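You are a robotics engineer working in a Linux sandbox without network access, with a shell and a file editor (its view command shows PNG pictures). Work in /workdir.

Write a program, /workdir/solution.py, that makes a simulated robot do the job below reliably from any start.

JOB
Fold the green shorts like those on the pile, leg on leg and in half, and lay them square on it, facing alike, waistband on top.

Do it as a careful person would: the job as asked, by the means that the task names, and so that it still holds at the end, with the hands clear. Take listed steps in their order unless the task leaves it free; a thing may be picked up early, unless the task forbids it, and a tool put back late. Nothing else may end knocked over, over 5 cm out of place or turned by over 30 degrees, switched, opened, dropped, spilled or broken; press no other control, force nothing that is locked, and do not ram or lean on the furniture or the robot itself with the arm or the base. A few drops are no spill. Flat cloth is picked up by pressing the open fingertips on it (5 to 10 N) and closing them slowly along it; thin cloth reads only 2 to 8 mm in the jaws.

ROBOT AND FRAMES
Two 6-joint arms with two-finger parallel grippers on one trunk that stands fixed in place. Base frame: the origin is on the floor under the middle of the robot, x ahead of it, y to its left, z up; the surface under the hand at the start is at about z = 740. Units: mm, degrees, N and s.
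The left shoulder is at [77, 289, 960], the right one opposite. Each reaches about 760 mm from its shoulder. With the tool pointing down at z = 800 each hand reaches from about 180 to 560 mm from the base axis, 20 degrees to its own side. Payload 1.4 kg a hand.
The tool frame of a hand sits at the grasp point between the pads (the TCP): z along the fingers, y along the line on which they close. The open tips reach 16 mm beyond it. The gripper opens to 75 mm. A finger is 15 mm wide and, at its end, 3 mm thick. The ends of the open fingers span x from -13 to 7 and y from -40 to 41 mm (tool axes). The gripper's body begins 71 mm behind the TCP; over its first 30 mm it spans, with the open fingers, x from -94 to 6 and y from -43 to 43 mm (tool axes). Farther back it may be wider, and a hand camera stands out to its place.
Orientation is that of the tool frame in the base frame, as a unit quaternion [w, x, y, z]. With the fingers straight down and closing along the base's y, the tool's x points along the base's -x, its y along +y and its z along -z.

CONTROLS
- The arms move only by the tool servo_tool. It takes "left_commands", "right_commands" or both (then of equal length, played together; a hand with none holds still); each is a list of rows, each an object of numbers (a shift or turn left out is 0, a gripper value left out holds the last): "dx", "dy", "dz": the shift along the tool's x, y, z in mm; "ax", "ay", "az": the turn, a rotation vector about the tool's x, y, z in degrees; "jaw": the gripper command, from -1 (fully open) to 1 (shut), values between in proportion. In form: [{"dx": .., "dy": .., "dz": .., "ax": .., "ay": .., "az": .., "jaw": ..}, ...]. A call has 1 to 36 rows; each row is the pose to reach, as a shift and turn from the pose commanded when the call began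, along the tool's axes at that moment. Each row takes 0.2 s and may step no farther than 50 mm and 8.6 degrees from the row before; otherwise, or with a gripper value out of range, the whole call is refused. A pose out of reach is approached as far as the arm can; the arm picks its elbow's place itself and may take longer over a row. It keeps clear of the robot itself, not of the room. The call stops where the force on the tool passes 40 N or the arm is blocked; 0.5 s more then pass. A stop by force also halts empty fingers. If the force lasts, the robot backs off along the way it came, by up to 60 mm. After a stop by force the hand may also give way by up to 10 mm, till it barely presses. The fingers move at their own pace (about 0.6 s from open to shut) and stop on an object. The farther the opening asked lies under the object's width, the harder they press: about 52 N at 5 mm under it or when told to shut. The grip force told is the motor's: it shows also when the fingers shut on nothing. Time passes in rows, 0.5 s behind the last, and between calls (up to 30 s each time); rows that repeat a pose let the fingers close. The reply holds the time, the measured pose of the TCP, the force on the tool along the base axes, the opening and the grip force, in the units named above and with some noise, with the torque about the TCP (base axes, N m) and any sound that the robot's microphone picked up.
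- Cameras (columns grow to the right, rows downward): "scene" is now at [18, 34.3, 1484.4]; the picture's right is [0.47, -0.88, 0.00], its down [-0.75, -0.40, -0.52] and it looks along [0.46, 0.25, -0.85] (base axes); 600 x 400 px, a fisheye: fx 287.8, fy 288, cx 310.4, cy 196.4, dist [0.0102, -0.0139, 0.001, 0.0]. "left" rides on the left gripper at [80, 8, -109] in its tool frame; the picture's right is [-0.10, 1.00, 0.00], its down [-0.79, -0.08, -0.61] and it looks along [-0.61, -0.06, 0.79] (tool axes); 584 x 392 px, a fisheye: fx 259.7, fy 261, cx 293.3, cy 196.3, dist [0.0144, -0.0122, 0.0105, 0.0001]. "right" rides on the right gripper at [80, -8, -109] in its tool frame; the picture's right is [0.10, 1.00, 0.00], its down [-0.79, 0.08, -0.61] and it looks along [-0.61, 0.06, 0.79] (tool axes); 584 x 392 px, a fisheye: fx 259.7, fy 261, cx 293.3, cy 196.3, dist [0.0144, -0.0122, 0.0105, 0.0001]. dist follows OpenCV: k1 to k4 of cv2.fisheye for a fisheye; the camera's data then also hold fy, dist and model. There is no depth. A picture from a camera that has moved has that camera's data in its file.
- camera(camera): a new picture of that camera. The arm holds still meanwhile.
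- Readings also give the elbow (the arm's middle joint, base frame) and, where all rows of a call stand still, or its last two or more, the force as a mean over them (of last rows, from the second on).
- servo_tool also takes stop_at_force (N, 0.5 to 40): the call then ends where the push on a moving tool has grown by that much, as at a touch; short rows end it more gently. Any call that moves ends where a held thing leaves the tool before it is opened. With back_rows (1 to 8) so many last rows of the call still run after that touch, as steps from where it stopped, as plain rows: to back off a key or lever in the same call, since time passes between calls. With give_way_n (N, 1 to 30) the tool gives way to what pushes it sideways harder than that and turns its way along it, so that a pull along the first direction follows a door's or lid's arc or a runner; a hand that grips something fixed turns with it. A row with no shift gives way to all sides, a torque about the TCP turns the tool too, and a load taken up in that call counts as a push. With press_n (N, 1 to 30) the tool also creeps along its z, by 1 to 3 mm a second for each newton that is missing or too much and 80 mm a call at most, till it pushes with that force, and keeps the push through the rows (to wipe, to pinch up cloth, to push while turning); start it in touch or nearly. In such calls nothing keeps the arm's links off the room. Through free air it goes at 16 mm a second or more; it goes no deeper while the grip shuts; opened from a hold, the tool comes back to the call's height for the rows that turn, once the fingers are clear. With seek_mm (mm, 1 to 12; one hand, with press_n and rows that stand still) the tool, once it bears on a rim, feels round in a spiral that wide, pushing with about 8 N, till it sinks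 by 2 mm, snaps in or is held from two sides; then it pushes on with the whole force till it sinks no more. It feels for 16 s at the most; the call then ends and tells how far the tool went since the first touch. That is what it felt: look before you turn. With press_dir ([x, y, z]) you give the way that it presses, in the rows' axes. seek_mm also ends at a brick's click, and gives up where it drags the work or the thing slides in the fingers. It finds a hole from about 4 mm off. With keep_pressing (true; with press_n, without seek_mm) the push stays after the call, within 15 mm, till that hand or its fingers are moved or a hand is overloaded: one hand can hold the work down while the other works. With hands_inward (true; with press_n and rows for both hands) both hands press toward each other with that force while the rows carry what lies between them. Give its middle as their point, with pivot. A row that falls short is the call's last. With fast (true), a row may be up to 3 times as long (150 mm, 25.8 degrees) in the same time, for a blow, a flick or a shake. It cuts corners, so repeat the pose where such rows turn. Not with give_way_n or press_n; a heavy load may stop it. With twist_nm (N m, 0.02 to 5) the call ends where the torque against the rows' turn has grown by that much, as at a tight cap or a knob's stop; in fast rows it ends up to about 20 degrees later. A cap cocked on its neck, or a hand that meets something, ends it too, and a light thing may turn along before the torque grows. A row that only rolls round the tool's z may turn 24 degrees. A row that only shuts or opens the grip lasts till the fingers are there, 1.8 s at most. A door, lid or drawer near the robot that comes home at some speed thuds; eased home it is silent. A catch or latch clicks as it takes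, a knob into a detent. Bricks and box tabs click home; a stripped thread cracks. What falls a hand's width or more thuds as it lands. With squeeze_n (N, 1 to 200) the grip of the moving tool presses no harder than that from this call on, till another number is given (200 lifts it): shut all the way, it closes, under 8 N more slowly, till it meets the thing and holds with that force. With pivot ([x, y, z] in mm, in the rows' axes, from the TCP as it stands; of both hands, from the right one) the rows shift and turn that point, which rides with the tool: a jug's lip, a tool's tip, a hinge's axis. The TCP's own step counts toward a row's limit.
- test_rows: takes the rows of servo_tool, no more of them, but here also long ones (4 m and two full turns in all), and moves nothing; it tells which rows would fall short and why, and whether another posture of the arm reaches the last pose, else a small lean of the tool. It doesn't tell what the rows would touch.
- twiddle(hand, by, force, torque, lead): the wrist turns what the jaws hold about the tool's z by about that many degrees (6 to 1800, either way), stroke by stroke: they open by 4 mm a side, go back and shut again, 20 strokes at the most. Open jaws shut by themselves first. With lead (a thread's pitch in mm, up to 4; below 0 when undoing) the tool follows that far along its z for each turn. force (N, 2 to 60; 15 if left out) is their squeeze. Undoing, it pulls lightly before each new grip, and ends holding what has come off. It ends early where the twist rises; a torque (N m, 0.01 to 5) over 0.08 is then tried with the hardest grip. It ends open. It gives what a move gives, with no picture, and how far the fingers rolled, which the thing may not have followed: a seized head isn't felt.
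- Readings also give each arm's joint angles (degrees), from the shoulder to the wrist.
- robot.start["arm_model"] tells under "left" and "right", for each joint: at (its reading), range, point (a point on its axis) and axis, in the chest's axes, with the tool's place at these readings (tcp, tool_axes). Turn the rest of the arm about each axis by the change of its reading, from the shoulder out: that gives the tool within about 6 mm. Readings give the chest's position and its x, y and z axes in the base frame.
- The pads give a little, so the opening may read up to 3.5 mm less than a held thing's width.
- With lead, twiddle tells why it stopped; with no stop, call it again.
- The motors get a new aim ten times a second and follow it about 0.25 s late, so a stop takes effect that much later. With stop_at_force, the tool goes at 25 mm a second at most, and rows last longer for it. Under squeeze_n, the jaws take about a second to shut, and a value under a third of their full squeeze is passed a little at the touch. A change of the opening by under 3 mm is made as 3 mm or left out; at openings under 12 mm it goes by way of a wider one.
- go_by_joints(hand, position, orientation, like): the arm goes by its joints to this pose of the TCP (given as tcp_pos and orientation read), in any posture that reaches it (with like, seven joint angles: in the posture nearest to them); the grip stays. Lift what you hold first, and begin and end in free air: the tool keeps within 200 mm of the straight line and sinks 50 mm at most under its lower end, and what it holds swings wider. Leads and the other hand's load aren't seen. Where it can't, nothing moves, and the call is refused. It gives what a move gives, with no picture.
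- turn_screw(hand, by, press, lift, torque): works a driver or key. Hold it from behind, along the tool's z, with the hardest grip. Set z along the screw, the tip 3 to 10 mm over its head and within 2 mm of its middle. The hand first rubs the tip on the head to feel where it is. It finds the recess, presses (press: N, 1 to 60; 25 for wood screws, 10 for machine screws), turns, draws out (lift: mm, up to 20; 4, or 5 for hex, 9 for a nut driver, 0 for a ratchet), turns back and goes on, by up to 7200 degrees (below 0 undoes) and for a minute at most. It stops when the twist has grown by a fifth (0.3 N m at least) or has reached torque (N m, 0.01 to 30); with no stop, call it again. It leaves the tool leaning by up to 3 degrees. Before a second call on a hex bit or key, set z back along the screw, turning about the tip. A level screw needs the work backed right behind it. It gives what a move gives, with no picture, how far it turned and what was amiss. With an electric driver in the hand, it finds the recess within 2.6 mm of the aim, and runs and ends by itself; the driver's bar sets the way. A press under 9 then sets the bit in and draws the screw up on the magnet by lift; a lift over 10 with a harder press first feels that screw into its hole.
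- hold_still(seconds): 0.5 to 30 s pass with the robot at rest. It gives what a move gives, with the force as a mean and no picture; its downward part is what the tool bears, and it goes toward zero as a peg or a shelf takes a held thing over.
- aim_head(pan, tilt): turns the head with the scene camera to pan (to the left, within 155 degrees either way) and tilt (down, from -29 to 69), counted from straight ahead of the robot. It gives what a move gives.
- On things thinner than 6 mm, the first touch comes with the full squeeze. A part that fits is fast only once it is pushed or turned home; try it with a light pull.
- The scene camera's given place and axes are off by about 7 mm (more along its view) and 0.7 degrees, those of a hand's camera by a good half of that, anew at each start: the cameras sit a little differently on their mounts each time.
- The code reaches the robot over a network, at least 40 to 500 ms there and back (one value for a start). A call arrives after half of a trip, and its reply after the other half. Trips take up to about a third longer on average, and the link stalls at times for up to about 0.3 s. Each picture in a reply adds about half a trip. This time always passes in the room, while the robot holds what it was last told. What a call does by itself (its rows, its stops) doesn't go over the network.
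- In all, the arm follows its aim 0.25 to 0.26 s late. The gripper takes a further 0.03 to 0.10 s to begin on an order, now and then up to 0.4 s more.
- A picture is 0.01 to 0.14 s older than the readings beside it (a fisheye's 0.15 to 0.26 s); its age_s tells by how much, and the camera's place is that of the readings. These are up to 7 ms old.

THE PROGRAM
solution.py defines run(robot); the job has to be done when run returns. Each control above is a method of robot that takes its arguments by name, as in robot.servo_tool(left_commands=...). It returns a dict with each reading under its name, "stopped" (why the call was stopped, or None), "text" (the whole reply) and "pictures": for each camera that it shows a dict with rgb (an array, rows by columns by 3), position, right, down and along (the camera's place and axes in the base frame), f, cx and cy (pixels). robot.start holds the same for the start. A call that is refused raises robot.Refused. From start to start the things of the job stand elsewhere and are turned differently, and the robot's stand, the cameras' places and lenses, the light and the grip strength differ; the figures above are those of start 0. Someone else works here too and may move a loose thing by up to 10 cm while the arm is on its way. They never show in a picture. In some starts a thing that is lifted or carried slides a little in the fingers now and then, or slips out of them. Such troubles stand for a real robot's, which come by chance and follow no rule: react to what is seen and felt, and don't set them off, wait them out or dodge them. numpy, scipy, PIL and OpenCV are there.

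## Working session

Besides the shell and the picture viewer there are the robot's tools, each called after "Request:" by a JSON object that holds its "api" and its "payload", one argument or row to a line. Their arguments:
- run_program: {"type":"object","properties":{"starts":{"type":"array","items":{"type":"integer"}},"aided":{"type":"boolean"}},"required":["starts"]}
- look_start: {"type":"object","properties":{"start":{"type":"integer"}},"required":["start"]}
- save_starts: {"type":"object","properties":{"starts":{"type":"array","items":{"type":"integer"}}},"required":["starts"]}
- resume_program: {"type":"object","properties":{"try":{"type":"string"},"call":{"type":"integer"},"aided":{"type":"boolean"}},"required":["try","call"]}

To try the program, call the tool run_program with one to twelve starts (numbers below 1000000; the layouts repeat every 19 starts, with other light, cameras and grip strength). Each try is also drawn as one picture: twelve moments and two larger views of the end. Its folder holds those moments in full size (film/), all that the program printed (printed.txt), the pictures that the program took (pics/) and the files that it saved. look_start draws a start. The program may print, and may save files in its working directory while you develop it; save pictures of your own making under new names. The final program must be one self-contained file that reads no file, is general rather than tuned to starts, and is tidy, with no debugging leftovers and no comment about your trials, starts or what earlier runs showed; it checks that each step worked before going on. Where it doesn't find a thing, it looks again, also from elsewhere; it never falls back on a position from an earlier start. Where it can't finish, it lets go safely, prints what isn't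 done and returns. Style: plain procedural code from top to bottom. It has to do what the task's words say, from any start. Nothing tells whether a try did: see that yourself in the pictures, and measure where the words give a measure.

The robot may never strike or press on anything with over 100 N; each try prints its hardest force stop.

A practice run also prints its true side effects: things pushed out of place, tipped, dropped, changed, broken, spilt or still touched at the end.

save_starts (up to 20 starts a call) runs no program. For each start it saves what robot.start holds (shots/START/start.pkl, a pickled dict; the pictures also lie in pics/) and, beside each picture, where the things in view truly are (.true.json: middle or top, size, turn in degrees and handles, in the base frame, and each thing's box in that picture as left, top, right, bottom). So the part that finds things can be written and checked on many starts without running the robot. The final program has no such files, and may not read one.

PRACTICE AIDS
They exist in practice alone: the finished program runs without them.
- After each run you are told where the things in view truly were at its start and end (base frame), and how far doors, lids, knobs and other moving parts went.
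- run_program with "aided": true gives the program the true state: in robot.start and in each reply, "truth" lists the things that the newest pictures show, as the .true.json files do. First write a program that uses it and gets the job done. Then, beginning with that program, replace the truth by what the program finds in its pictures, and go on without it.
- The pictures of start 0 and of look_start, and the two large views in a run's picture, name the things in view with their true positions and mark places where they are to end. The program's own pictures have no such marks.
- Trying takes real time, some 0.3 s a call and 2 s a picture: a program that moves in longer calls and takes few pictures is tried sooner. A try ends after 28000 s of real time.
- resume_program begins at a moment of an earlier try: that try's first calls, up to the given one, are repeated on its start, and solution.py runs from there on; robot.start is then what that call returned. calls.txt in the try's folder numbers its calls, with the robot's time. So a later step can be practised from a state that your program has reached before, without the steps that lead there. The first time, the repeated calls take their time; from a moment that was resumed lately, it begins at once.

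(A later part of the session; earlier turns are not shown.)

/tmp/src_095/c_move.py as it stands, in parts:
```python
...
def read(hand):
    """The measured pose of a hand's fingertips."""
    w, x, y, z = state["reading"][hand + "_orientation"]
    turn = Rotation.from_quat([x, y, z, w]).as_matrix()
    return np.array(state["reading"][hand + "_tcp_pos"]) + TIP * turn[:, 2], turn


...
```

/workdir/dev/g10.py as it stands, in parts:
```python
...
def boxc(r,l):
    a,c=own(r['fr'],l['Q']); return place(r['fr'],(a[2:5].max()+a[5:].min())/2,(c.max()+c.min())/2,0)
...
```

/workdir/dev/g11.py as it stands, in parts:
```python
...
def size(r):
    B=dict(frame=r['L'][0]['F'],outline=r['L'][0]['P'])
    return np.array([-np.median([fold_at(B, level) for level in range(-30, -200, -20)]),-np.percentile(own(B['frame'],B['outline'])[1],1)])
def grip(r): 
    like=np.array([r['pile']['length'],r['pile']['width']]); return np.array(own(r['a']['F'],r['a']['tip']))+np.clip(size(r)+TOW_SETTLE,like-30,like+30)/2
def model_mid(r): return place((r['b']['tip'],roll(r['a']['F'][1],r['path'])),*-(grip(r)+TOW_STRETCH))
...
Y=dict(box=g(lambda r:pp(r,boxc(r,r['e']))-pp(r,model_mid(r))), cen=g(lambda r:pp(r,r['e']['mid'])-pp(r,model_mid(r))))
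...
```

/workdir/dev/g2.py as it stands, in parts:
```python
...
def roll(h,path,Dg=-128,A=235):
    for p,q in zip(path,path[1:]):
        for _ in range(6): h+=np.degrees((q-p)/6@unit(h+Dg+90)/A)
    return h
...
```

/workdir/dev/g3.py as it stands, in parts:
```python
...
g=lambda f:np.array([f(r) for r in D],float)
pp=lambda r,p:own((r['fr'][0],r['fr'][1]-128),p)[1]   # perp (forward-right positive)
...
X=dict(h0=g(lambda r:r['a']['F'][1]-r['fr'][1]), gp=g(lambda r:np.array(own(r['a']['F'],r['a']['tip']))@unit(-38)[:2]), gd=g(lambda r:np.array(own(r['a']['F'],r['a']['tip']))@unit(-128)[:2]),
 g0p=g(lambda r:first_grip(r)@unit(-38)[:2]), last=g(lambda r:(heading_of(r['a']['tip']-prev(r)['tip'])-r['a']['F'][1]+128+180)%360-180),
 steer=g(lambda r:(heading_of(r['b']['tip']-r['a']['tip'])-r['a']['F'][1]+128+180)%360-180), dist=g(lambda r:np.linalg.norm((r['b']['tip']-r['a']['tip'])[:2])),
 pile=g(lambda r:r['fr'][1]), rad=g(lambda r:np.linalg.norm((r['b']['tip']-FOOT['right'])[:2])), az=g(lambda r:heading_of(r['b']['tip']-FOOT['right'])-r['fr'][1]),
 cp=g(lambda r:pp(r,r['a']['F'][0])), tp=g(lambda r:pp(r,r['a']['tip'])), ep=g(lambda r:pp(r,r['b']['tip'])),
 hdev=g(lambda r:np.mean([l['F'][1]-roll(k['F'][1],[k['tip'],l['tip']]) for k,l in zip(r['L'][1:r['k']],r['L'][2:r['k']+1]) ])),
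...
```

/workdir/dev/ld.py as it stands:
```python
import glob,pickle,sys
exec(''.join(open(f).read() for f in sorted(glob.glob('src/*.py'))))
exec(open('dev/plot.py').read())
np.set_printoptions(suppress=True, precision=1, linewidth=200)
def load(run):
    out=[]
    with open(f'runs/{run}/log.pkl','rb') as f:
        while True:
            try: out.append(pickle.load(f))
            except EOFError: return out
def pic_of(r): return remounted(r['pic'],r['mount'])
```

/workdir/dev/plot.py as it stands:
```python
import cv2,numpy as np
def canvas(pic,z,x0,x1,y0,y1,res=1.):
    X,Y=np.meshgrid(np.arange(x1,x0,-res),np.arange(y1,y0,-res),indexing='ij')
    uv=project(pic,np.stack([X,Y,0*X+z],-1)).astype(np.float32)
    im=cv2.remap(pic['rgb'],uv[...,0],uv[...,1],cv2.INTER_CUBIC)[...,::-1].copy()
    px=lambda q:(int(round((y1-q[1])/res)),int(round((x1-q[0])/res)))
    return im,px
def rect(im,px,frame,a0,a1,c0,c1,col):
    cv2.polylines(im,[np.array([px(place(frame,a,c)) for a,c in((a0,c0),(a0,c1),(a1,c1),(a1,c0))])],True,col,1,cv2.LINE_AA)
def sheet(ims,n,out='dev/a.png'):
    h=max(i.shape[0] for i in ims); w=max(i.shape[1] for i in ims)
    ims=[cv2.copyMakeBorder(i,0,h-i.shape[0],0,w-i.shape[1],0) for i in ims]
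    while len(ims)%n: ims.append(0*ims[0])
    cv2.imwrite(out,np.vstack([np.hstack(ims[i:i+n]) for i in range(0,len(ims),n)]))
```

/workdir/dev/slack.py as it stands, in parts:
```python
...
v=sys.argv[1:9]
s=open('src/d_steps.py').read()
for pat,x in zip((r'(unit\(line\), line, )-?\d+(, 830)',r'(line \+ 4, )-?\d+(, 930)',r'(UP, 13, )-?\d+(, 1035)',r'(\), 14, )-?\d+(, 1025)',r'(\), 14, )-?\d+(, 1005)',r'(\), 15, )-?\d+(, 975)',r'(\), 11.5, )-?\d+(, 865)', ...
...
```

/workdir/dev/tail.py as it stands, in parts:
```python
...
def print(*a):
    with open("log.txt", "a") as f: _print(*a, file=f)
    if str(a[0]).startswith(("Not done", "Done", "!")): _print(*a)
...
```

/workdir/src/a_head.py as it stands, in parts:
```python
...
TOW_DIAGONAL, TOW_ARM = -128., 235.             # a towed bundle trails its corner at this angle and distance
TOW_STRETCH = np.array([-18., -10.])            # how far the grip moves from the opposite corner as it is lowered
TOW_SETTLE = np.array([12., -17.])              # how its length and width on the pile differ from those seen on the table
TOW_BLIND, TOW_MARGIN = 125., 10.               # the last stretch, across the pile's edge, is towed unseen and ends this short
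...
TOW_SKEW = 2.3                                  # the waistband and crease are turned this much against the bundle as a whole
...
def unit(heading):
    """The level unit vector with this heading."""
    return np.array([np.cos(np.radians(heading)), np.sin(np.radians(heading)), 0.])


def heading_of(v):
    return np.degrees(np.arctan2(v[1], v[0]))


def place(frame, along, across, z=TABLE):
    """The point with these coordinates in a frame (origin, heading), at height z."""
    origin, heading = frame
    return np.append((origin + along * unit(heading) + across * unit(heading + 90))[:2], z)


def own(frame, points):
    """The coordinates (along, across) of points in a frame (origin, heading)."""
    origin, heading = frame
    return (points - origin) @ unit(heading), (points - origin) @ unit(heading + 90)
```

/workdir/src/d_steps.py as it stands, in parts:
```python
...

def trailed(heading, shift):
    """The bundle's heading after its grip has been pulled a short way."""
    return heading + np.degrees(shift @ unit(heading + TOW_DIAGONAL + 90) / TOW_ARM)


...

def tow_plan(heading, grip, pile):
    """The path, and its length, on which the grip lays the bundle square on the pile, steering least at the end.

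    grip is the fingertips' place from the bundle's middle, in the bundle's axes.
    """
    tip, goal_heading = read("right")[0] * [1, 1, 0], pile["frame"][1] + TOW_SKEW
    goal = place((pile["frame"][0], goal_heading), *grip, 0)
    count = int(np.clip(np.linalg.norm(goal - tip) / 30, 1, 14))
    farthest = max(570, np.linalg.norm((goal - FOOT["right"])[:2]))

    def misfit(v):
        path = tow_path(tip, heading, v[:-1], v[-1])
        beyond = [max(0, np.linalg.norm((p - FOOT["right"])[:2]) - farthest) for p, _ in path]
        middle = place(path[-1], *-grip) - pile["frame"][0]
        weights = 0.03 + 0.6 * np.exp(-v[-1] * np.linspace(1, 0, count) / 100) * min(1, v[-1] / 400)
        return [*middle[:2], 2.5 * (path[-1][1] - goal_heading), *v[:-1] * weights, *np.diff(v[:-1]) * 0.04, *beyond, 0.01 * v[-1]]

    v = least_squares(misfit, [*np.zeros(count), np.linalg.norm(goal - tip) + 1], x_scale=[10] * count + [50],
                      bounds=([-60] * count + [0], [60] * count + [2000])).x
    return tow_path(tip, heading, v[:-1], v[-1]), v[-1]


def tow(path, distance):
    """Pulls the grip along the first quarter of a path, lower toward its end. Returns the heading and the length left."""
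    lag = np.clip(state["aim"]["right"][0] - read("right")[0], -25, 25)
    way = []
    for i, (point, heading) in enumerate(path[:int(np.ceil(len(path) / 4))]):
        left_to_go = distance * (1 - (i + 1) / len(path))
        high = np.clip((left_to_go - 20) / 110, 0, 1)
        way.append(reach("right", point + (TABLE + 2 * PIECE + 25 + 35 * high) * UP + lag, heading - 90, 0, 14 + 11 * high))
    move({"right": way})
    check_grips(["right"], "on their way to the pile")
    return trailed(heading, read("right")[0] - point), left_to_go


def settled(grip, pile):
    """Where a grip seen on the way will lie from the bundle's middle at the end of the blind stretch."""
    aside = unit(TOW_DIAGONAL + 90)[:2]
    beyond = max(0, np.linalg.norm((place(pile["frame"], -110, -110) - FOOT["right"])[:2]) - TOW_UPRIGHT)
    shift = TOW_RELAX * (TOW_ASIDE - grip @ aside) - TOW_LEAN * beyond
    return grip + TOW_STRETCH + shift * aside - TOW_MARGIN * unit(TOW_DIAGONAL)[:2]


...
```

```bash
cd /workdir; cat > dev/h9.py <<'E'
exec(open('dev/ld.py').read())
S=[s for s in pickle.load(open('dev/h2.pkl','rb')) if s['left']>=120]
DD={r['d']:r for r in pickle.load(open('dev/g1.pkl','rb'))}
for s in S:
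    L=[l for l in DD[s['d']]['looks'] if l['stage']=='lay_on_pile']; s['end']=L[-1]['tip']
def run(s,m,v):
    h=s['a']['F'][1]
    for p,q in zip(s['path'],s['path'][1:]):
        for f in (np.arange(6)+.5)/6:
            left=np.linalg.norm((p+f*(q-p)-s['end'])[:2]); sh=(q-p)/6*[1,1,0]; h+=m(h,sh,left,v,s)
    return h
lin=lambda h,sh,D,A:np.degrees(sh@unit(h+D+90)/A)
M=dict(const=(lambda h,sh,left,v,s:lin(h,sh,v[0],v[1]),[-120,200]),
  dlin=(lambda h,sh,left,v,s:lin(h,sh,np.interp(left,[150,400],v[:2]),v[2]),[-128,-117,200]),
  dlin2=(lambda h,sh,left,v,s:lin(h,sh,np.interp(left,[220,340],v[:2]),v[2]),[-128,-117,200]),
  dalin=(lambda h,sh,left,v,s:lin(h,sh,np.interp(left,[150,400],v[:2]),np.interp(left,[150,400],v[2:])),[-128,-117,200,200]),
  gp=(lambda h,sh,left,v,s:lin(h,sh,np.interp(left,[150,400],v[:2])+v[3]*(s['gp']+45),v[2]),[-128,-117,200,0]),
  gponly=(lambda h,sh,left,v,s:lin(h,sh,v[0]+v[2]*(s['gp']+45),v[1]),[-120,200,0]),
  )
for k,(m,v0) in M.items():
    f=lambda v:np.array([s['b']['F'][1]-run(s,m,v) for s in S]); o=least_squares(f,v0,x_scale=np.maximum(np.abs(v0)/20,.1),loss='soft_l1',f_scale=2,max_nfev=12)
    r=o.fun; print(k,o.x.round(2),'rms',np.sqrt((r**2).mean()).round(2),'by back',[(r[[s['back']==b for s in S]].mean().round(1),r[[s['back']==b for s in S]].std().round(1)) for b in (1,2,3,4,5)])
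r=np.array([s['b']['F'][1]-run(s,M['const'][0],[-128,235]) for s in S]); print('now',[(r[[s['back']==b for s in S]].mean().round(1),r[[s['back']==b for s in S]].std().round(1)) for b in (1,2,3,4,5)])
for b in (1,2,3,4,5): print(b,'gp',np.mean([s['gp'] for s in S if s['back']==b]).round(),np.std([s['gp'] for s in S if s['back']==b]).round(),'left',np.mean([s['left'] for s in S if s['back']==b]).round())
E
time python3 dev/h9.py 2>&1 | sed 's/np.float64//g'
```

```text
const [-121.9  199.1] rms 2.94 by back [((1.1), (1.5)), ((1.3), (2.5)), ((-0.2), (3.4)), ((-2.8), (2.6)), ((-0.2), (2.2))]
dlin [-132.  -119.5  190.6] rms 2.68 by back [((-0.6), (1.4)), ((0.8), (2.5)), ((0.5), (3.4)), ((-1.7), (2.8)), ((0.1), (1.8))]
dlin2 [-129.7 -119.9  191.9] rms 2.69 by back [((-0.5), (1.4)), ((0.7), (2.6)), ((0.7), (3.4)), ((-1.8), (2.7)), ((0.1), (1.9))]
dalin [-131.1 -119.3  198.3  189.2] rms 2.67 by back [((-0.6), (1.4)), ((0.7), (2.5)), ((0.6), (3.5)), ((-1.6), (2.8)), ((0.0), (1.8))]
gp [-130.5 -118.1  192.6    0.2] rms 2.61 by back [((-0.5), (1.4)), ((0.7), (2.5)), ((0.5), (3.4)), ((-1.3), (2.6)), ((0.2), (1.9))]
gponly [-120.2  201.3    0.3] rms 2.84 by back [((1.1), (1.5)), ((1.2), (2.6)), ((-0.2), (3.4)), ((-2.3), (2.5)), ((-0.0), (2.4))]
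now [((-1.5), (1.7)), ((-2.4), (2.9)), ((-4.6), (3.6)), ((-5.6), (2.7)), ((0.9), (4.3))]
1 gp -50.0 6.0 left 179.0
2 gp -49.0 6.0 left 249.0
3 gp -48.0 6.0 left 338.0
4 gp -47.0 6.0 left 421.0
5 gp -52.0 6.0 left 478.0
real	0m3.132s
user	0m3.245s
sys	0m0.079s
```

```bash
cd /workdir; cat dev/g10.py | head -30; cat > dev/i1.py <<'E'
import sys; sys.argv.append('x')
exec(open('dev/g11.py').read().split("for name,y in Y.items()")[0])
print(len(D),sorted({r['d'][:3] for r in D}),list(X))
def arr(r):
    like=np.array([r['pile']['length'],r['pile']['width']]); tc=np.clip(size(r)+TOW_SETTLE,like-30,like+30)/2
    return place(r['a']['F'],*-tc,0)
X['parr']=g(lambda r:pp(r,arr(r))); X['harr']=g(lambda r:r['a']['F'][1]-r['fr'][1]); X['tip']=g(lambda r:pp(r,r['b']['tip'])); X['l1']-=260
X['tipa']=g(lambda r:pp(r,r['a']['tip']))
for name,y in dict(box=g(lambda r:pp(r,boxc(r,r['e']))),cen=g(lambda r:pp(r,r['e']['mid'])),h=g(lambda r:r['e']['tw']-r['fr'][1])).items():
    for ks in (('tip','parr','harr','far'),('tip','parr','harr','far','l1'),('tip','parr','harr','far','l1','gp'),('tip','parr','harr','far','l1','last')):
        reg(y,name,**{k:X[k] for k in ks})
reg(X['tip'],'tip',**{k:X[k] for k in ('parr','harr','far','l1','gp')})
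E
python3 dev/i1.py
```

```text
import sys; sys.argv.append('x')
exec(open('dev/g3.py').read().split("if __name__")[0])
def rigid(l): return place((l['Q'][4],l['tw']),-137,-145,0)
def boxc(r,l):
    a,c=own(r['fr'],l['Q']); return place(r['fr'],(a[2:5].max()+a[5:].min())/2,(c.max()+c.min())/2,0)
X['far']=np.maximum(X['rad']-560,0)
X['w1']=g(lambda r:-np.percentile(own(r['L'][0]['F'],r['L'][0]['P'])[1],1))
for k in ('ep','tp','cp'): X.pop(k)
Y=dict(rigid=g(lambda r:pp(r,rigid(r['b']))-pp(r,model_mid(r))), box=g(lambda r:pp(r,boxc(r,r['e']))-pp(r,model_mid(r))), cen=g(lambda r:pp(r,r['e']['mid'])-pp(r,model_mid(r))),h=g(lambda r:r['e']['tw']-roll(r['a']['F'][1],r['path'])))
for name,y in Y.items():
    print('==',name,y.mean().round(1),y.std().round(1))
    for n in (1,2,3,4):
        for ks in sorted(itertools.combinations(X,n),key=lambda ks:loo(y,ks))[:2]: reg(y,name,**{k:X[k] for k in ks})
    reg(y,name,**{k:X[k] for k in ('last','hlast','far')}); reg(y,name,**{k:X[k] for k in ('last','hlast','far','gp')}); reg(y,name,**{k:X[k] for k in ('last','hlast','far','gp','w1')})
for r in D:
    print(f"{r['d']:13s}",np.round(own(r['fr'],boxc(r,r['e']))),np.round(own(r['fr'],rigid(r['e']))),np.round(own(r['fr'],r['e']['mid'])),round(r['e']['tw']-r['fr'][1],1))
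40 ['086', '088', '089', '090', '093'] ['h0', 'gp', 'gd', 'g0p', 'last', 'steer', 'dist', 'pile', 'rad', 'az', 'hdev', 'hlast', 'far', 'w1', 'l1']
box      sd 12.14 -> loo 6.97  c 22.17 tip 0.69±0.13 parr 0.31±0.07 harr -0.52±0.19 far 0.22±0.04
box      sd 12.14 -> loo 6.92  c 19.64 tip 0.64±0.12 parr 0.37±0.07 harr -0.57±0.18 far 0.20±0.04 l1 0.39±0.16
box      sd 12.14 -> loo 7.14  c 20.20 tip 0.59±0.25 parr 0.38±0.08 harr -0.58±0.18 far 0.21±0.05 l1 0.39±0.16 gp 0.07±0.28
box      sd 12.14 -> loo 6.76  c 22.39 tip 0.55±0.12 parr 0.48±0.08 harr -0.53±0.17 far 0.17±0.04 l1 0.41±0.15 last 0.17±0.08
cen      sd 11.58 -> loo 5.63  c -0.51 tip 0.70±0.10 parr 0.34±0.05 harr -0.53±0.15 far 0.21±0.03
cen      sd 11.58 -> loo 5.92  c -1.83 tip 0.67±0.10 parr 0.37±0.06 harr -0.56±0.15 far 0.20±0.03 l1 0.21±0.13
cen      sd 11.58 -> loo 6.09  c -1.12 tip 0.60±0.21 parr 0.39±0.07 harr -0.58±0.15 far 0.20±0.04 l1 0.20±0.13 gp 0.09±0.23
cen      sd 11.58 -> loo 5.58  c 0.90 tip 0.58±0.10 parr 0.48±0.07 harr -0.52±0.14 far 0.17±0.03 l1 0.22±0.12 last 0.17±0.06
h        sd 2.29 -> loo 2.42  c 1.90 tip 0.02±0.04 parr -0.02±0.02 harr 0.04±0.06 far 0.03±0.01
h        sd 2.29 -> loo 2.48  c 1.99 tip 0.02±0.04 parr -0.03±0.02 harr 0.04±0.06 far 0.03±0.01 l1 -0.01±0.06
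h        sd 2.29 -> loo 2.53  c 1.42 tip 0.08±0.09 parr -0.04±0.03 harr 0.05±0.07 far 0.02±0.02 l1 -0.01±0.06 gp -0.07±0.10
h        sd 2.29 -> loo 2.39  c 0.96 tip 0.05±0.04 parr -0.07±0.03 harr 0.03±0.06 far 0.04±0.01 l1 -0.02±0.05 last -0.06±0.03
tip      sd 9.08 -> loo 4.95  c 0.90 parr 0.15±0.05 harr -0.26±0.12 far 0.09±0.03 l1 0.02±0.11 gp 0.97±0.09
```

```bash
cd /workdir; cat dev/g3.py; python3 dev/g11.py
```

```text
import sys; sys.argv.append('x')
exec(open('dev/g2.py').read())
import itertools
g=lambda f:np.array([f(r) for r in D],float)
pp=lambda r,p:own((r['fr'][0],r['fr'][1]-128),p)[1]   # perp (forward-right positive)
dg=lambda r,p:own((r['fr'][0],r['fr'][1]-128),p)[0]
def prev(r): return r['L'][r['k']-1]
def first_grip(r): return np.array(own(r['L'][0]['F'],r['L'][0]['tip']))
def model_mid(r):
    a=r['a']; grip=np.array(own(a['F'],a['tip']))+[144,146]+TOW_STRETCH; h=roll(a['F'][1],r['path'])
    return place((r['b']['tip'],h),*-grip)
X=dict(h0=g(lambda r:r['a']['F'][1]-r['fr'][1]), gp=g(lambda r:np.array(own(r['a']['F'],r['a']['tip']))@unit(-38)[:2]), gd=g(lambda r:np.array(own(r['a']['F'],r['a']['tip']))@unit(-128)[:2]),
 g0p=g(lambda r:first_grip(r)@unit(-38)[:2]), last=g(lambda r:(heading_of(r['a']['tip']-prev(r)['tip'])-r['a']['F'][1]+128+180)%360-180),
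 steer=g(lambda r:(heading_of(r['b']['tip']-r['a']['tip'])-r['a']['F'][1]+128+180)%360-180), dist=g(lambda r:np.linalg.norm((r['b']['tip']-r['a']['tip'])[:2])),
 pile=g(lambda r:r['fr'][1]), rad=g(lambda r:np.linalg.norm((r['b']['tip']-FOOT['right'])[:2])), az=g(lambda r:heading_of(r['b']['tip']-FOOT['right'])-r['fr'][1]),
 cp=g(lambda r:pp(r,r['a']['F'][0])), tp=g(lambda r:pp(r,r['a']['tip'])), ep=g(lambda r:pp(r,r['b']['tip'])),
 hdev=g(lambda r:np.mean([l['F'][1]-roll(k['F'][1],[k['tip'],l['tip']]) for k,l in zip(r['L'][1:r['k']],r['L'][2:r['k']+1]) ])),
 hlast=g(lambda r:r['a']['F'][1]-roll(prev(r)['F'][1],[prev(r)['tip'],r['a']['tip']])))
Y=dict(perp=g(lambda r:pp(r,r['b']['mid'])-pp(r,model_mid(r))), h=g(lambda r:r['b']['tw']-roll(r['a']['F'][1],r['path'])), diag=g(lambda r:dg(r,r['b']['mid'])-dg(r,model_mid(r))),
  mperp=g(lambda r:pp(r,model_mid(r))), tperp=g(lambda r:pp(r,r['b']['mid'])), fperp=g(lambda r:pp(r,r['e']['mid'])-pp(r,r['b']['mid'])))
def loo(y,ks):
    A=np.array([np.ones(len(y)),*[X[k] for k in ks]]).T; H=A@np.linalg.pinv(A); return np.sqrt((((y-H@y)/(1-np.diag(H)))**2).mean())
if __name__=='__main__':
  for name,y in Y.items():
    print('==',name,y.mean().round(1),y.std().round(1))
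    for n in (1,2,3):
        for ks in sorted(itertools.combinations(X,n),key=lambda ks:loo(y,ks))[:2]: reg(y,name,**{k:X[k] for k in ks})
  for r,*v in zip(D,*Y.values(),X['gp'],X['last'],X['steer'],X['hdev'],X['hlast']): print(f"{r['d']:13s}",np.round(v,1))
== box 0.0 11.2
box      sd 11.35 -> loo 6.93  c 18.77 gp 0.78±0.13 far 0.27±0.04
box      sd 11.35 -> loo 8.44  c -12.30 gp 0.65±0.15 rad 0.06±0.01
box      sd 11.35 -> loo 6.45  c -100.89 gp 0.68±0.12 far 0.24±0.04 l1 0.44±0.15
box      sd 11.35 -> loo 6.75  c -232.14 g0p 1.07±0.21 far 0.20±0.04 l1 1.08±0.17
box      sd 11.35 -> loo 6.01  c -155.89 gp 0.46±0.15 g0p 0.59±0.24 far 0.23±0.04 l1 0.75±0.19
box      sd 11.35 -> loo 6.23  c -111.02 gp 0.70±0.12 hdev -0.98±0.47 far 0.27±0.04 l1 0.47±0.14

box      sd 11.35 -> loo 7.99  c 3.12 last 0.41±0.09 hlast -2.99±0.91 far 0.14±0.05
box      sd 11.35 -> loo 6.59  c 16.16 last 0.22±0.09 hlast -1.99±0.79 far 0.21±0.05 gp 0.60±0.14
== cen -23.3 10.2
cen      sd 10.36 -> loo 5.64  c -4.80 gp 0.76±0.11 far 0.25±0.03
cen      sd 10.36 -> loo 7.02  c -35.12 gp 0.64±0.13 rad 0.06±0.01
cen      sd 10.36 -> loo 5.57  c -7.03 gp 0.78±0.10 hdev -0.76±0.43 far 0.28±0.04
cen      sd 10.36 -> loo 5.60  c -5.67 gp 0.77±0.10 hlast -0.79±0.51 far 0.26±0.03
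cen      sd 10.36 -> loo 5.00  c -33.49 gp 0.73±0.09 rad 0.05±0.01 hdev -1.64±0.46 far 0.19±0.04
cen      sd 10.36 -> loo 5.12  c -28.50 gp 0.73±0.10 rad 0.04±0.01 hlast -1.72±0.56 far 0.15±0.05

cen      sd 10.36 -> loo 6.91  c -20.44 last 0.40±0.08 hlast -3.00±0.78 far 0.13±0.04
cen      sd 10.36 -> loo 5.14  c -7.40 last 0.20±0.07 hlast -2.00±0.62 far 0.20±0.04 gp 0.60±0.11
== both -11.6 10.6
both     sd 10.76 -> loo 6.13  c 6.98 gp 0.77±0.11 far 0.26±0.04
both     sd 10.76 -> loo 7.61  c -23.71 gp 0.64±0.14 rad 0.06±0.01
both     sd 10.76 -> loo 5.88  c -86.38 gp 0.70±0.11 far 0.24±0.04 l1 0.35±0.14
both     sd 10.76 -> loo 6.06  c 4.65 gp 0.79±0.11 hdev -0.80±0.47 far 0.29±0.04
both     sd 10.76 -> loo 5.44  c -139.48 gp 0.49±0.13 g0p 0.57±0.22 far 0.23±0.03 l1 0.64±0.17
both     sd 10.76 -> loo 5.63  c -20.94 gp 0.74±0.10 rad 0.05±0.02 hdev -1.65±0.52 far 0.20±0.05

both     sd 10.76 -> loo 7.30  c -8.66 last 0.40±0.08 hlast -3.00±0.83 far 0.14±0.05
both     sd 10.76 -> loo 5.68  c 4.38 last 0.21±0.08 hlast -1.99±0.68 far 0.21±0.04 gp 0.60±0.12
{'last': (np.float64(-23.7), np.float64(18.7)), 'hlast': (np.float64(-1.5), np.float64(1.7)), 'far': (np.float64(1.5), np.float64(26.3)), 'gp': (np.float64(-27.3), np.float64(8.4)), 'l1': (np.float64(264.9), np.float64(7.0)), 'w1': (np.float64(314.1), np.float64(6.8))}
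box resid mean near -1.865125993017428 model mid perp vs true pile [4, 1, -1, -2, -4, 9, 5, 3, 1, -6, 2, -2]
final diag box [-4, 7, 3, 1, 2, 14, -3, 2, -2, -14, -6, -3] perp [-6, 3, 20, 3, 6, -13, 5, 15, 1, -18, -6, 11]
```

```bash
cd /workdir; cat > dev/i2.py <<'E'
import sys; sys.argv.append('x')
exec(open('dev/g11.py').read().split("for name,y in Y.items()")[0])
import inspect
from multiprocessing import Pool
src=open('src/d_steps.py').read(); src=src[src.index('def tow_plan'):src.index('def tow(')]
X['l1']-=260
ks=('gp','far','l1'); A=np.array([np.ones(len(D)),*[X[k] for k in ks]]).T
y=(Y['box']+Y['cen']+23.3)/2; b=np.linalg.lstsq(A,y,rcond=None)[0]; print('coef',b.round(2),'cen-box offset',(Y['cen']-Y['box']).mean(), 'ideal cen',np.array([-16,17])@unit(-38)[:2])
hres=g(lambda r:r['e']['tw']-roll(r['a']['F'][1],r['path'])); print('h resid',hres.mean(),hres.std())
def replay(a):
    global read
    i,w=a; r=D[i]; exec(src.replace('2.5 *',f'{w} *'),globals())
    tip=r['a']['tip']*[1,1,0]; h=r['a']['F'][1]; G=settled(grip(r),r['pile']); st=[]
    for _ in range(9):
        read=lambda hand:(tip,None)
        path,dist=tow_plan(h,G,r['pile']); k=int(np.ceil(len(path)/4))
        st.append((heading_of(path[k-1][0]-tip)-(h+path[k-1][1])/2+128+180)%360-180); tip,h=path[k-1]
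        if k==len(path): break
    return pp(r,place((tip,h),*-G))-pp(r,r['pile']['frame'][0]),h-r['pile']['frame'][1]-TOW_SKEW,pp(r,place((tip,h),*-(grip(r)+TOW_STRETCH)))+y[i],max(map(abs,st)),st[-1]
for w in (2.5,1.6,1.1,0.7):
    with Pool() as pool: R=np.array(pool.map(replay,[(i,w) for i in range(len(D))]))
    print(w,'mean',R.mean(0).round(1),'sd',R.std(0).round(1),'max',abs(R).max(0).round(1),'h sd total',(R[:,1]+hres).std().round(1))
E
time python3 dev/i2.py
```

```text
coef [15.1  0.7  0.2  0.3] cen-box offset -23.369180293302723 ideal cen -23.074417138243742
h resid -0.6052718008416654 2.2862089100556893
2.5 mean [ 0.9 -0.3  1.5 27.1  6.1] sd [ 3.1  1.   7.8 15.6 18.3] max [ 6.6  2.6 17.9 58.6 36.6] h sd total 2.2
1.6 mean [ 0.7 -0.7  1.4 23.3  4.9] sd [ 2.6  2.1  7.5 14.  14.4] max [ 5.5  4.9 17.8 58.6 37. ] h sd total 2.5
1.1 mean [ 0.5 -1.   1.2 20.1  3.4] sd [ 2.   3.1  7.1 13.5 10.1] max [ 5.2  9.1 16.8 58.  31.1] h sd total 3.2
0.7 mean [ 0.2 -1.4  1.  17.6  1.8] sd [ 1.2  4.1  6.7 13.3  5.7] max [ 3.9 14.  15.6 54.3 18. ] h sd total 4.0
real	0m3.134s
user	0m5.014s
sys	0m0.177s
```

```bash
cd /workdir; cat > dev/i3.py <<'E'
import sys; names=sys.argv[1:]; sys.argv.append('x')
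exec(open('dev/g11.py').read().split("for name,y in Y.items()")[0])
from multiprocessing import Pool
SRC=open('src/d_steps.py').read(); SRC=SRC[SRC.index('def trailed'):SRC.index('def tow(')]
exec(open('dev/i3v.py').read())
def tcs(r):
    like=np.array([r['pile']['length'],r['pile']['width']]); return np.clip(size(r)+TOW_SETTLE,like-30,like+30)/2
def sim(a):
    global read
    i,name,seed=a; r=D[i]; rng=np.random.default_rng(seed+100*i); exec(V[name],globals()); pile=r['pile']; tc=tcs(r)
    L0=r['L'][0]; tip=L0['tip']*[1,1,0]; h=L0['F'][1]; G=np.array(own(L0['F'],L0['tip']))+tc; Ga=grip(r); hs=h; looked=True; n=0; smax=0; hmax=0; miss=0
    for n in range(20):
        read=lambda hand:(tip,None)
        path,dist=tow_plan(hs,settled(G,pile),pile); k=int(np.ceil(len(path)/4)); left=dist*(1-k/len(path)); end=path[-1][0]
        if not looked: smax=max(smax,abs((heading_of(path[k-1][0]-tip)-(hs+path[k-1][1])/2+128+180)%360-180))
        for p,hp in path[:k]:
            for f in range(4):
                sh=(p-tip)/(4-f); lf=np.linalg.norm(tip+sh/2-end)+15; h+=np.degrees(sh@unit(h+np.interp(lf,[150,400],[-132,-119.5])+90)/190.6); tip=tip+sh
        h+=rng.normal()*np.interp((left+dist)/2,[170,250,340,420,480],[1.4,2.5,3.4,2.8,1.8])
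        looked=left>TOW_BLIND; hs=h if looked else hp; hmax=max(hmax,h)
        if looked: G=Ga; arr=(pp(r,place((tip,h),*-G)),h-r['fr'][1]); miss=max(miss,abs(h-hp))
        if left<1: break
    far=X['far'][i]; p=0.67*pp(r,tip)+0.37*arr[0]-0.56*arr[1]+0.2*far+20.4
    return arr[0],arr[1],arr[0]-1.55*(arr[1]-2.3)+0.26*far,p,hs-pile['frame'][1],smax,hmax,miss,n
lay={}
for i,r in enumerate(D): lay[int(r['d'].split('start')[1])%19]=i
for name in names:
    J=[(lay[l],name,s) for l in sorted(lay) for s in range(3)]
    with Pool() as pool: R=np.array(pool.map(sim,J))
    print(name,'[parr harr q p h steer hmax miss n]\n mean',R.mean(0).round(1),'\n sd  ',R.std(0).round(1),'\n max ',abs(R).max(0).round(1)); print(' q by layout',R[:,2].reshape(-1,3).mean(1).round()); print(' p by layout',R[:,3].reshape(-1,3).mean(1).round())
E
cat > dev/i3v.py <<'E'
V={'now':SRC}
VAR=SRC.replace('''def trailed(heading, shift):''','''def trailed(heading, shift, left=0):''').replace('unit(heading + TOW_DIAGONAL + 90) / TOW_ARM)','unit(heading + np.interp(left,[150,400],[TOW_DIAGONAL,-119.5]) + 90) / np.interp(left,[110,150],[TOW_ARM,192]))')
VAR=VAR.replace('''    for angle in steering:''','''    for i,angle in enumerate(steering):''').replace('trailed(heading, shift)\n','trailed(heading, shift, distance*(1-(i+.5)/len(steering)))\n')
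V['var']=VAR
V['var2']=VAR.replace('0.6 * np.exp(-v[-1] * np.linspace(1, 0, count) / 100) * min(1, v[-1] / 400)','0.6 * np.exp(-v[-1] * np.linspace(1, 0, count) / 100) * min(1, v[-1] / 200)')
V['var3']=VAR.replace('0.6 * np.exp(-v[-1] * np.linspace(1, 0, count) / 100) * min(1, v[-1] / 400)','0.6 * (v[-1]>140) / (1+np.exp((v[-1] * np.linspace(1, 0, count)-130) / 30))+0.08*(v[-1]<=140)')
V['const']=SRC.replace('TOW_DIAGONAL + 90) / TOW_ARM','-124 + 90) / 200')
E
time python3 dev/i3.py now var var2 var3
```

```text
now [parr harr q p h steer hmax miss n]
 mean [-11.6   0.7  -7.7   0.4   1.8  15.2  67.7   7.5   8.1] 
 sd   [14.6  8.8 16.9  5.2  0.6  7.9 12.   2.4  0.3] 
 max  [55.8 20.2 72.7 15.3  3.6 37.7 87.1 14.2  9. ]
 q by layout [-13.   1.   1.  -8.   6.  -6.  -3.  14.  -1. -15. -12.  -8. -64.  -7.   0. -10.  -9. -13.  -0.]
 p by layout [-0.  4.  6.  1.  6. -1.  1.  6.  2. -8. -6.  2. -8.  1.  3. -1. -2. -0.  2.]
var [parr harr q p h steer hmax miss n]
 mean [-17.3   8.8 -26.   -6.6   2.8  11.3  60.7   3.7   7.7] 
 sd   [12.   5.2 15.9  4.1  0.6  8.6 13.5  1.6  0.4] 
 max  [59.6 25.1 95.  19.7  4.8 36.5 82.9  8.3  8. ]
 q by layout [-27. -23. -21. -27. -16. -19. -25. -20. -25. -25. -21. -31. -85. -24. -22. -17. -18. -25. -22.]
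 p by layout [ -6.  -4.  -2.  -6.  -2.  -6.  -8.  -7.  -7. -12.  -9.  -7. -16.  -6.  -6.  -4.  -5.  -6.  -7.]
var2 [parr harr q p h steer hmax miss n]
 mean [-19.1   8.1 -26.6  -7.    3.1   7.1  60.6   3.7   7.7] 
 sd   [11.6  4.8 15.9  4.2  0.9  5.  13.6  1.6  0.4] 
 max  [60.1 24.9 95.2 20.   6.2 20.5 82.9  8.3  8. ]
 q by layout [-27. -23. -22. -28. -17. -21. -25. -21. -25. -25. -21. -32. -85. -25. -23. -17. -18. -26. -25.]
 p by layout [ -6.  -5.  -2.  -6.  -3.  -7.  -8.  -7.  -8. -13.  -9.  -7. -16.  -6.  -6.  -4.  -6.  -6.  -8.]
var3 [parr harr q p h steer hmax miss n]
 mean [-21.    6.4 -26.   -6.5   2.9  16.2  59.9   3.7   7.7] 
 sd   [10.9  4.6 16.1  4.2  0.7 15.  13.2  1.6  0.4] 
 max  [60.5 23.8 93.9 19.   4.9 58.6 82.9  8.6  8. ]
 q by layout [-26. -19. -20. -25. -16. -26. -23. -18. -23. -24. -20. -29. -84. -27. -23. -16. -17. -33. -24.]
 p by layout [ -5.  -3.  -2.  -5.  -2.  -8.  -7.  -6.  -6. -12.  -9.  -6. -15.  -7.  -6.  -3.  -5.  -8.  -8.]
real	1m13.760s
user	2m19.770s
sys	0m0.252s
```

```bash
cd /workdir; cat > dev/i4.py <<'E'
import sys; sys.argv.append('x')
exec(open('dev/g11.py').read().split("for name,y in Y.items()")[0])
def arr(r):
    like=np.array([r['pile']['length'],r['pile']['width']]); tc=np.clip(size(r)+TOW_SETTLE,like-30,like+30)/2
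    return place(r['a']['F'],*-tc,0)
X['parr']=g(lambda r:pp(r,arr(r))); X['harr']=g(lambda r:r['a']['F'][1]-r['fr'][1]); X['tip']=g(lambda r:pp(r,r['b']['tip'])); X['l1']-=260
y=(Y['box']+Y['cen']+23.3)/2; res=y-(0.77*(X['gp']+23.5)+0.26*X['far'])
X['q']=X['parr']-1.55*(X['harr']-2.3)+0.26*X['far']; X['mm']=g(lambda r:pp(r,model_mid(r)))+0.77*(X['gp']+23.5)+0.26*X['far']
X['qp']=X['q']+0.77*(X['gp']+23.5)+8
for i in np.argsort([int(r['d'].split('start')[1])%19 for r in D],kind='stable'):
    r=D[i]; print(int(r['d'].split('start')[1])%19,r['d'],' '.join(f'{k} {X[k][i]:4.0f}' for k in ('gp','gd','last','steer','parr','harr','q','qp','l1','mm','tip')),f'res {res[i]:4.0f}')
for ks in (('l1',),('q',),('q','l1'),('qp','l1'),('steer','l1'),('last','l1'),('q','l1','gp'),('q','l1','gp','far'),('hdev','l1')): reg(res,'res',**{k:X[k] for k in ks})
E
python3 dev/i4.py
```

```text
0 088_start114 gp  -22 gd  345 last   -8 steer    7 parr  -31 harr    2 q  -31 qp  -21 l1   16 mm   -8 tip  -27 res   -0
0 090_start133 gp  -14 gd  342 last   -8 steer    9 parr  -11 harr   -2 q   -4 qp   12 l1    4 mm   13 tip  -10 res    4
1 090_start134 gp  -24 gd  341 last  -17 steer    9 parr   -9 harr   -2 q   -2 qp    6 l1   -2 mm    6 tip  -20 res  -10
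2 090_start135 gp  -12 gd  352 last   -2 steer   11 parr   -8 harr   -3 q    1 qp   18 l1   10 mm   16 tip   -8 res    6
3 086_start3 gp  -28 gd  328 last   -8 steer    8 parr  -29 harr    2 q  -29 qp  -24 l1    2 mm   -7 tip  -26 res    9
3 090_start136 gp  -17 gd  344 last   -8 steer   11 parr  -16 harr   -2 q   -9 qp    5 l1   13 mm    9 tip  -13 res    7
4 088_start118 gp  -13 gd  344 last  -10 steer   15 parr  -29 harr   -2 q  -22 qp   -7 l1    6 mm    3 tip  -14 res   -1
4 090_start137 gp  -30 gd  350 last  -33 steer   -8 parr  -12 harr    8 q  -20 qp  -17 l1    1 mm    0 tip  -22 res  -11
5 088_start119 gp  -31 gd  341 last  -35 steer   -3 parr  -25 harr    6 q  -30 qp  -28 l1   17 mm  -15 tip  -38 res   -5
5 093_start157 gp  -28 gd  322 last  -49 steer   -4 parr   -1 harr    1 q    0 qp    4 l1   -4 mm   -0 tip  -33 res   -7
6 090_start139 gp  -29 gd  339 last  -47 steer  -17 parr    2 harr    9 q   -8 qp   -4 l1    3 mm    1 tip  -28 res  -10
7 088_start121 gp  -27 gd  336 last  -19 steer   17 parr  -32 harr   -2 q  -25 qp  -20 l1    9 mm   -8 tip  -30 res    3
7 093_start159 gp  -27 gd  330 last  -26 steer   19 parr  -22 harr   -6 q  -10 qp   -4 l1    6 mm   -2 tip  -28 res    2
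8 088_start122 gp  -23 gd  346 last  -40 steer   -2 parr  -27 harr    6 q  -32 qp  -24 l1    7 mm   -8 tip  -26 res   -9
8 090_start141 gp  -30 gd  345 last  -38 steer    7 parr  -10 harr   -1 q   -5 qp   -2 l1    6 mm    1 tip  -24 res    1
9 086_start9 gp  -45 gd  364 last   -1 steer    0 parr  -31 harr    6 q  -15 qp  -24 l1   18 mm   -3 tip  -45 res   -0
9 090_start142 gp  -24 gd  358 last   -2 steer   10 parr   -8 harr   -1 q   21 qp   29 l1    9 mm   35 tip   -8 res    2
9 093_start161 gp  -28 gd  354 last   -3 steer   17 parr  -21 harr   -3 q    9 qp   13 l1   10 mm   17 tip  -20 res    2
9 093_start180 gp  -26 gd  353 last   -8 steer    9 parr  -20 harr   -0 q    6 qp   12 l1    5 mm   18 tip  -24 res   -5
10 086_start10 gp  -27 gd  332 last   -8 steer    5 parr  -29 harr    2 q  -23 qp  -18 l1   14 mm   -5 tip  -32 res   10
10 090_start143 gp  -28 gd  320 last    2 steer   12 parr  -12 harr   -2 q   -1 qp    4 l1   10 mm    8 tip  -22 res    9
10 093_start162 gp  -27 gd  330 last   -2 steer    6 parr  -18 harr    1 q  -12 qp   -7 l1    4 mm   -0 tip  -26 res    2
11 088_start125 gp  -31 gd  347 last  -14 steer   -1 parr  -31 harr    7 q  -38 qp  -35 l1   12 mm  -11 tip  -29 res    0
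11 093_start163 gp  -15 gd  339 last    6 steer  -10 parr  -10 harr    6 q  -16 qp   -2 l1   12 mm    2 tip  -19 res    4
12 089_start126 gp  -29 gd  339 last  -51 steer  -19 parr   17 harr    7 q   10 qp   14 l1    8 mm    6 tip  -25 res   -2
12 093_start164 gp  -50 gd  321 last  -52 steer  -40 parr   18 harr   18 q   -7 qp  -20 l1  -14 mm  -12 tip  -51 res    0
13 086_start13 gp  -23 gd  335 last  -44 steer  -25 parr   -1 harr   12 q  -17 qp   -8 l1   15 mm   -9 tip  -35 res    8
13 093_start165 gp  -21 gd  329 last  -47 steer  -17 parr   11 harr    7 q    4 qp   13 l1   -4 mm    6 tip  -23 res   -3
14 089_start128 gp  -45 gd  319 last  -47 steer    7 parr   18 harr   -6 q   32 qp   24 l1    1 mm    1 tip  -36 res    3
14 090_start147 gp  -39 gd  328 last  -47 steer   -0 parr   28 harr   -4 q   38 qp   34 l1    9 mm    3 tip  -33 res    9
14 093_start166 gp  -21 gd  324 last  -37 steer   21 parr  -13 harr  -10 q    6 qp   16 l1    9 mm    5 tip  -25 res    9
15 089_start129 gp  -42 gd  334 last  -17 steer   -4 parr  -11 harr    5 q  -14 qp  -21 l1    4 mm  -11 tip  -41 res    3
15 093_start167 gp  -27 gd  337 last  -15 steer   -2 parr  -16 harr    4 q  -18 qp  -13 l1    3 mm   -2 tip  -28 res    3
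16 089_start130 gp  -22 gd  317 last  -12 steer    4 parr  -20 harr    2 q  -20 qp  -11 l1    7 mm    0 tip  -23 res   -5
16 090_start149 gp  -31 gd  310 last    4 steer    8 parr  -15 harr   -1 q  -10 qp   -8 l1   -1 mm   -2 tip  -31 res    1
16 093_start168 gp  -22 gd  293 last    4 steer   15 parr  -25 harr   -4 q  -14 qp   -5 l1  -11 mm   -5 tip  -31 res   -9
17 089_start131 gp  -37 gd  304 last  -45 steer   -5 parr   21 harr   -2 q   28 qp   26 l1    2 mm    4 tip  -33 res    6
17 090_start150 gp  -30 gd  311 last  -46 steer   -3 parr   15 harr    0 q   18 qp   21 l1   -4 mm    8 tip  -23 res    4
18 089_start132 gp  -33 gd  316 last  -16 steer   26 parr  -13 harr  -10 q    7 qp    7 l1    7 mm    2 tip  -29 res   -4
18 093_start170 gp  -28 gd  295 last  -21 steer   35 parr  -35 harr  -13 q  -11 qp   -7 l1   -2 mm   -2 tip  -30 res   -4
res      sd 5.90 -> loo 5.72  c -1.07 l1 0.30±0.13
res      sd 5.90 -> loo 5.94  c 1.07 q 0.07±0.05
res      sd 5.90 -> loo 5.49  c -0.70 q 0.11±0.05 l1 0.37±0.12
res      sd 5.90 -> loo 5.62  c -1.11 qp 0.10±0.05 l1 0.35±0.12
res      sd 5.90 -> loo 5.91  c -1.09 steer 0.01±0.06 l1 0.30±0.13
res      sd 5.90 -> loo 5.90  c -0.72 last 0.01±0.05 l1 0.29±0.13
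res      sd 5.90 -> loo 5.66  c -0.98 q 0.11±0.05 l1 0.37±0.13 gp -0.01±0.11
res      sd 5.90 -> loo 5.55  c -1.20 q 0.13±0.05 l1 0.43±0.13 gp -0.03±0.11 far -0.05±0.03
res      sd 5.90 -> loo 5.48  c -4.29 hdev -0.90±0.39 l1 0.36±0.12
```

```bash
cd /workdir; cat > dev/i5.py <<'E'
import sys; sys.argv.append('x')
exec(open('dev/g11.py').read().split("for name,y in Y.items()")[0])
for r in D:
    if int(r['d'].split('start')[1])%19 not in (14,17,12,18,8) or r['d']<'090': continue
    like=np.array([r['pile']['length'],r['pile']['width']]); tc=np.clip(size(r)+TOW_SETTLE,like-30,like+30)/2
    print(r['d'],r['fr'][0][:2],r['fr'][1]); L=r['L'][:r['k']+2]
    for a,b in zip(L,L[1:]):
        if np.linalg.norm(a['tip']-b['tip'])<5: continue
        G=np.array(own(a['F'],a['tip']))+tc; read=lambda h:(a['tip'],None); S=settled(G,r['pile'])
        path,dist=tow_plan(a['F'][1],S,r['pile']); k=int(np.ceil(len(path)/4)); p,h=path[k-1]
        pts=[(a['tip']*[1,1,0],a['F'][1]),*path]; st=[round((heading_of(q[0]-o[0])-(o[1]+q[1])/2+128+180)%360-180) for o,q in zip(pts,pts[1:])]
        i=np.argmin([abs(np.linalg.norm(q[0]-path[-1][0])-125) for q in pts]); qa=pp(r,place(pts[i],*-S))-1.55*(pts[i][1]-r['fr'][1]-2.3)
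        print(f"  d {dist:4.0f} h {a['F'][1]:5.1f} gp {G@unit(-38)[:2]:4.0f} -> plan h {h:5.1f} real {b['F'][1]:5.1f} tip err {np.round(own((p,h-128),b['tip']))} planned q {qa:3.0f} end p {pp(r,place(path[-1],*-S)):3.0f} h {path[-1][1]-r['fr'][1]:4.1f} st {st}")
E
python3 dev/i5.py
```

```text
090_start141 [ 448. -530.] 9.0
  d  821 h  22.9 gp  -47 -> plan h  72.4 real  71.5 tip err [ -2. -12.] planned q -15 end p  -3 h  3.8 st [58, 58, 58, 58, 53, -14, -39, -56, -58, -58, -58, -25, -8, -3]
  d  602 h  71.5 gp  -30 -> plan h  76.2 real  73.3 tip err [-5. -2.] planned q -18 end p  -3 h  4.2 st [58, 49, -30, -41, -39, -58, -58, -58, -58, -58, -36, -15, -6, -3]
  d  439 h  73.3 gp  -37 -> plan h  48.4 real  42.7 tip err [-2. -3.] planned q -18 end p  -3 h  4.0 st [-29, -52, -59, -59, -59, -59, -59, -48, -27, -14, -7, -4, -2]
  d  314 h  42.7 gp  -37 -> plan h  22.9 real  21.0 tip err [-5.  2.] planned q -10 end p  -2 h  2.9 st [-59, -59, -59, -41, -23, -11, -5, -2, -1, 0]
  d  224 h  21.0 gp  -38 -> plan h  11.9 real   8.4 tip err [ -6. -10.] planned q  -5 end p  -1 h  2.3 st [-45, -25, -9, -1, 2, 2, 2]
  d  171 h   8.4 gp  -30 -> plan h   9.6 real  16.4 tip err [99. 11.] planned q  -4 end p  -2 h  2.4 st [3, 5, 6, 4, 3]
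090_start147 [ 440. -528.] 4.0
  d  824 h  18.3 gp  -37 -> plan h  68.0 real  67.5 tip err [ 1. -4.] planned q -14 end p   1 h  3.7 st [58, 58, 58, 58, 58, -1, -41, -49, -58, -58, -58, -42, -13, -4]
  d  592 h  67.5 gp  -28 -> plan h  80.1 real  78.0 tip err [-6. -0.] planned q -19 end p   0 h  4.7 st [58, 58, -42, -41, -42, -58, -58, -58, -58, -45, -16, -6]
  d  452 h  78.0 gp  -28 -> plan h  55.1 real  45.4 tip err [1. 5.] planned q -18 end p   0 h  4.9 st [-33, -38, -40, -59, -59, -59, -59, -59, -59, -36, -17, -8, -4]
  d  321 h  45.4 gp  -30 -> plan h  25.0 real  19.6 tip err [-2. -1.] planned q  -1 end p   3 h  1.9 st [-59, -59, -59, -59, -55, -28, -11, -4, -1, 0]
  d  246 h  19.6 gp  -39 -> plan h   4.8 real  -0.2 tip err [-2.  1.] planned q  11 end p   5 h  0.4 st [-59, -59, -27, 1, 9, 8, 5]
  d  203 h  -0.2 gp  -39 -> plan h  -7.8 real   5.6 tip err [109.  52.] planned q  19 end p   6 h -0.5 st [-57, 5, 27, 24, 15]
090_start150 [ 439. -484.] -4.0
  d  786 h  13.6 gp  -29 -> plan h  64.7 real  66.0 tip err [ 1. -9.] planned q -28 end p   0 h  6.4 st [58, 58, 58, 58, 58, 0, -42, -58, -58, -58, -58, -45, -11]
  d  564 h  66.0 gp  -25 -> plan h  78.8 real  73.0 tip err [  9. -16.] planned q -29 end p  -1 h  8.9 st [58, 58, -51, -48, -58, -58, -58, -58, -55, -18]
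  d  385 h  73.0 gp  -32 -> plan h  53.1 real  40.8 tip err [-1.  4.] planned q -37 end p  -1 h  8.7 st [-36, -59, -59, -59, -59, -59, -59, -59, -47, -23, -11]
  d  283 h  40.8 gp  -30 -> plan h  20.9 real  14.4 tip err [-4.  2.] planned q -16 end p   1 h  4.6 st [-59, -59, -59, -59, -50, -30, -16, -8, -4]
  d  204 h  14.4 gp  -33 -> plan h  -0.0 real  -4.0 tip err [0. 2.] planned q   2 end p   4 h  1.8 st [-59, -59, -23, -1, 4, 4]
  d  148 h  -4.0 gp  -30 -> plan h -10.9 real  -2.3 tip err [102.  34.] planned q  19 end p   7 h  0.3 st [-49, 5, 22, 19]
093_start164 [ 501. -508.] 6.0
  d  676 h  21.5 gp  -44 -> plan h  54.1 real  71.8 tip err [-20.  57.] planned q -94 end p -16 h 19.9 st [58, 57, 42, 21, 0, -17, -27, -30, -26, -18, -10, -5, -2, -1]
  d  509 h  71.8 gp  -40 -> plan h  51.3 real  85.0 tip err [-80. 150.] planned q -81 end p -16 h 19.9 st [-26, -32, -39, -43, -43, -39, -32, -23, -15, -9, -5, -3, -1, -1]
  d  564 h  85.0 gp  -46 -> plan h  51.0 real  64.2 tip err [-23.  82.] planned q -69 end p -13 h 17.2 st [-59, -59, -59, -59, -59, -59, -59, -59, -17, 13, 16, 12, 7, 4]
  d  535 h  64.2 gp  -47 -> plan h  31.9 real  40.3 tip err [-22.  68.] planned q -56 end p -10 h 15.4 st [-59, -59, -59, -59, -59, -59, -59, -59, 20, 40, 34, 23, 13, 7]
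  d  522 h  40.3 gp  -48 -> plan h  10.3 real  24.4 tip err [-50.  56.] planned q -52 end p  -9 h 15.2 st [-58, -58, -58, -58, -58, -34, 58, 58, 57, 27, 11]
  d  482 h  24.4 gp  -50 -> plan h  -9.5 real   8.4 tip err [43. 88.] planned q -51 end p -10 h 15.7 st [-58, -58, -58, -58, 50, 58, 58, 32, 11]
093_start166 [ 440. -528.] 4.0
  d  829 h  18.8 gp  -28 -> plan h  68.8 real  68.7 tip err [  2. -10.] planned q -18 end p  -4 h  4.0 st [58, 58, 58, 58, 58, -10, -39, -50, -58, -58, -58, -35, -11, -4]
  d  600 h  68.7 gp  -23 -> plan h  73.6 real  67.4 tip err [-4. -0.] planned q -24 end p  -4 h  4.8 st [58, 58, -37, -41, -39, -58, -58, -58, -58, -58, -30, -11, -4]
  d  417 h  67.4 gp  -25 -> plan h  44.6 real  37.5 tip err [-2.  3.] planned q -20 end p  -4 h  4.6 st [-28, -44, -59, -59, -59, -59, -59, -56, -33, -17, -9, -5, -3]
  d  302 h  37.5 gp  -29 -> plan h  16.2 real   9.1 tip err [-3. -2.] planned q  -7 end p  -1 h  2.2 st [-59, -59, -59, -47, -21, -6, -1, 0, 1]
  d  218 h   9.1 gp  -25 -> plan h  -2.1 real  -5.9 tip err [-1. -6.] planned q   5 end p   0 h  0.8 st [-59, -23, 8, 15, 13, 8]
  d  148 h  -5.9 gp  -21 -> plan h  -5.5 real   4.9 tip err [98. 50.] planned q   9 end p   1 h  0.5 st [2, 22, 24, 17]
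093_start170 [ 337. -546.] 5.0
  d  748 h  19.8 gp  -42 -> plan h  63.4 real  60.8 tip err [  1. -19.] planned q  -7 end p  -1 h  2.8 st [58, 58, 58, 47, 8, -30, -54, -58, -58, -44, -22, -9, -3, -1]
  d  556 h  60.8 gp  -36 -> plan h  57.8 real  48.5 tip err [ -3. -23.] planned q  -8 end p  -1 h  3.0 st [59, 16, -35, -59, -59, -59, -59, -59, -51, -28, -13, -6, -3, -1]
  d  379 h  48.5 gp  -37 -> plan h  29.1 real  21.4 tip err [-3. -3.] planned q  -9 end p  -1 h  3.0 st [-56, -57, -56, -50, -41, -29, -19, -12, -7, -4, -2, -1]
  d  280 h  21.4 gp  -37 -> plan h   8.6 real  -0.2 tip err [ 12. -21.] planned q  -3 end p   0 h  1.8 st [-59, -38, -16, -3, 1, 2, 2, 1]
  d  198 h  -0.2 gp  -41 -> plan h   0.5 real  -8.0 tip err [ -7. -35.] planned q   3 end p   1 h  1.1 st [-4, 8, 13, 12, 9, 5]
  d  151 h  -8.0 gp  -28 -> plan h  -0.5 real  12.5 tip err [101.  37.] planned q  -5 end p  -1 h  2.2 st [53, 31, 13, 5]
```

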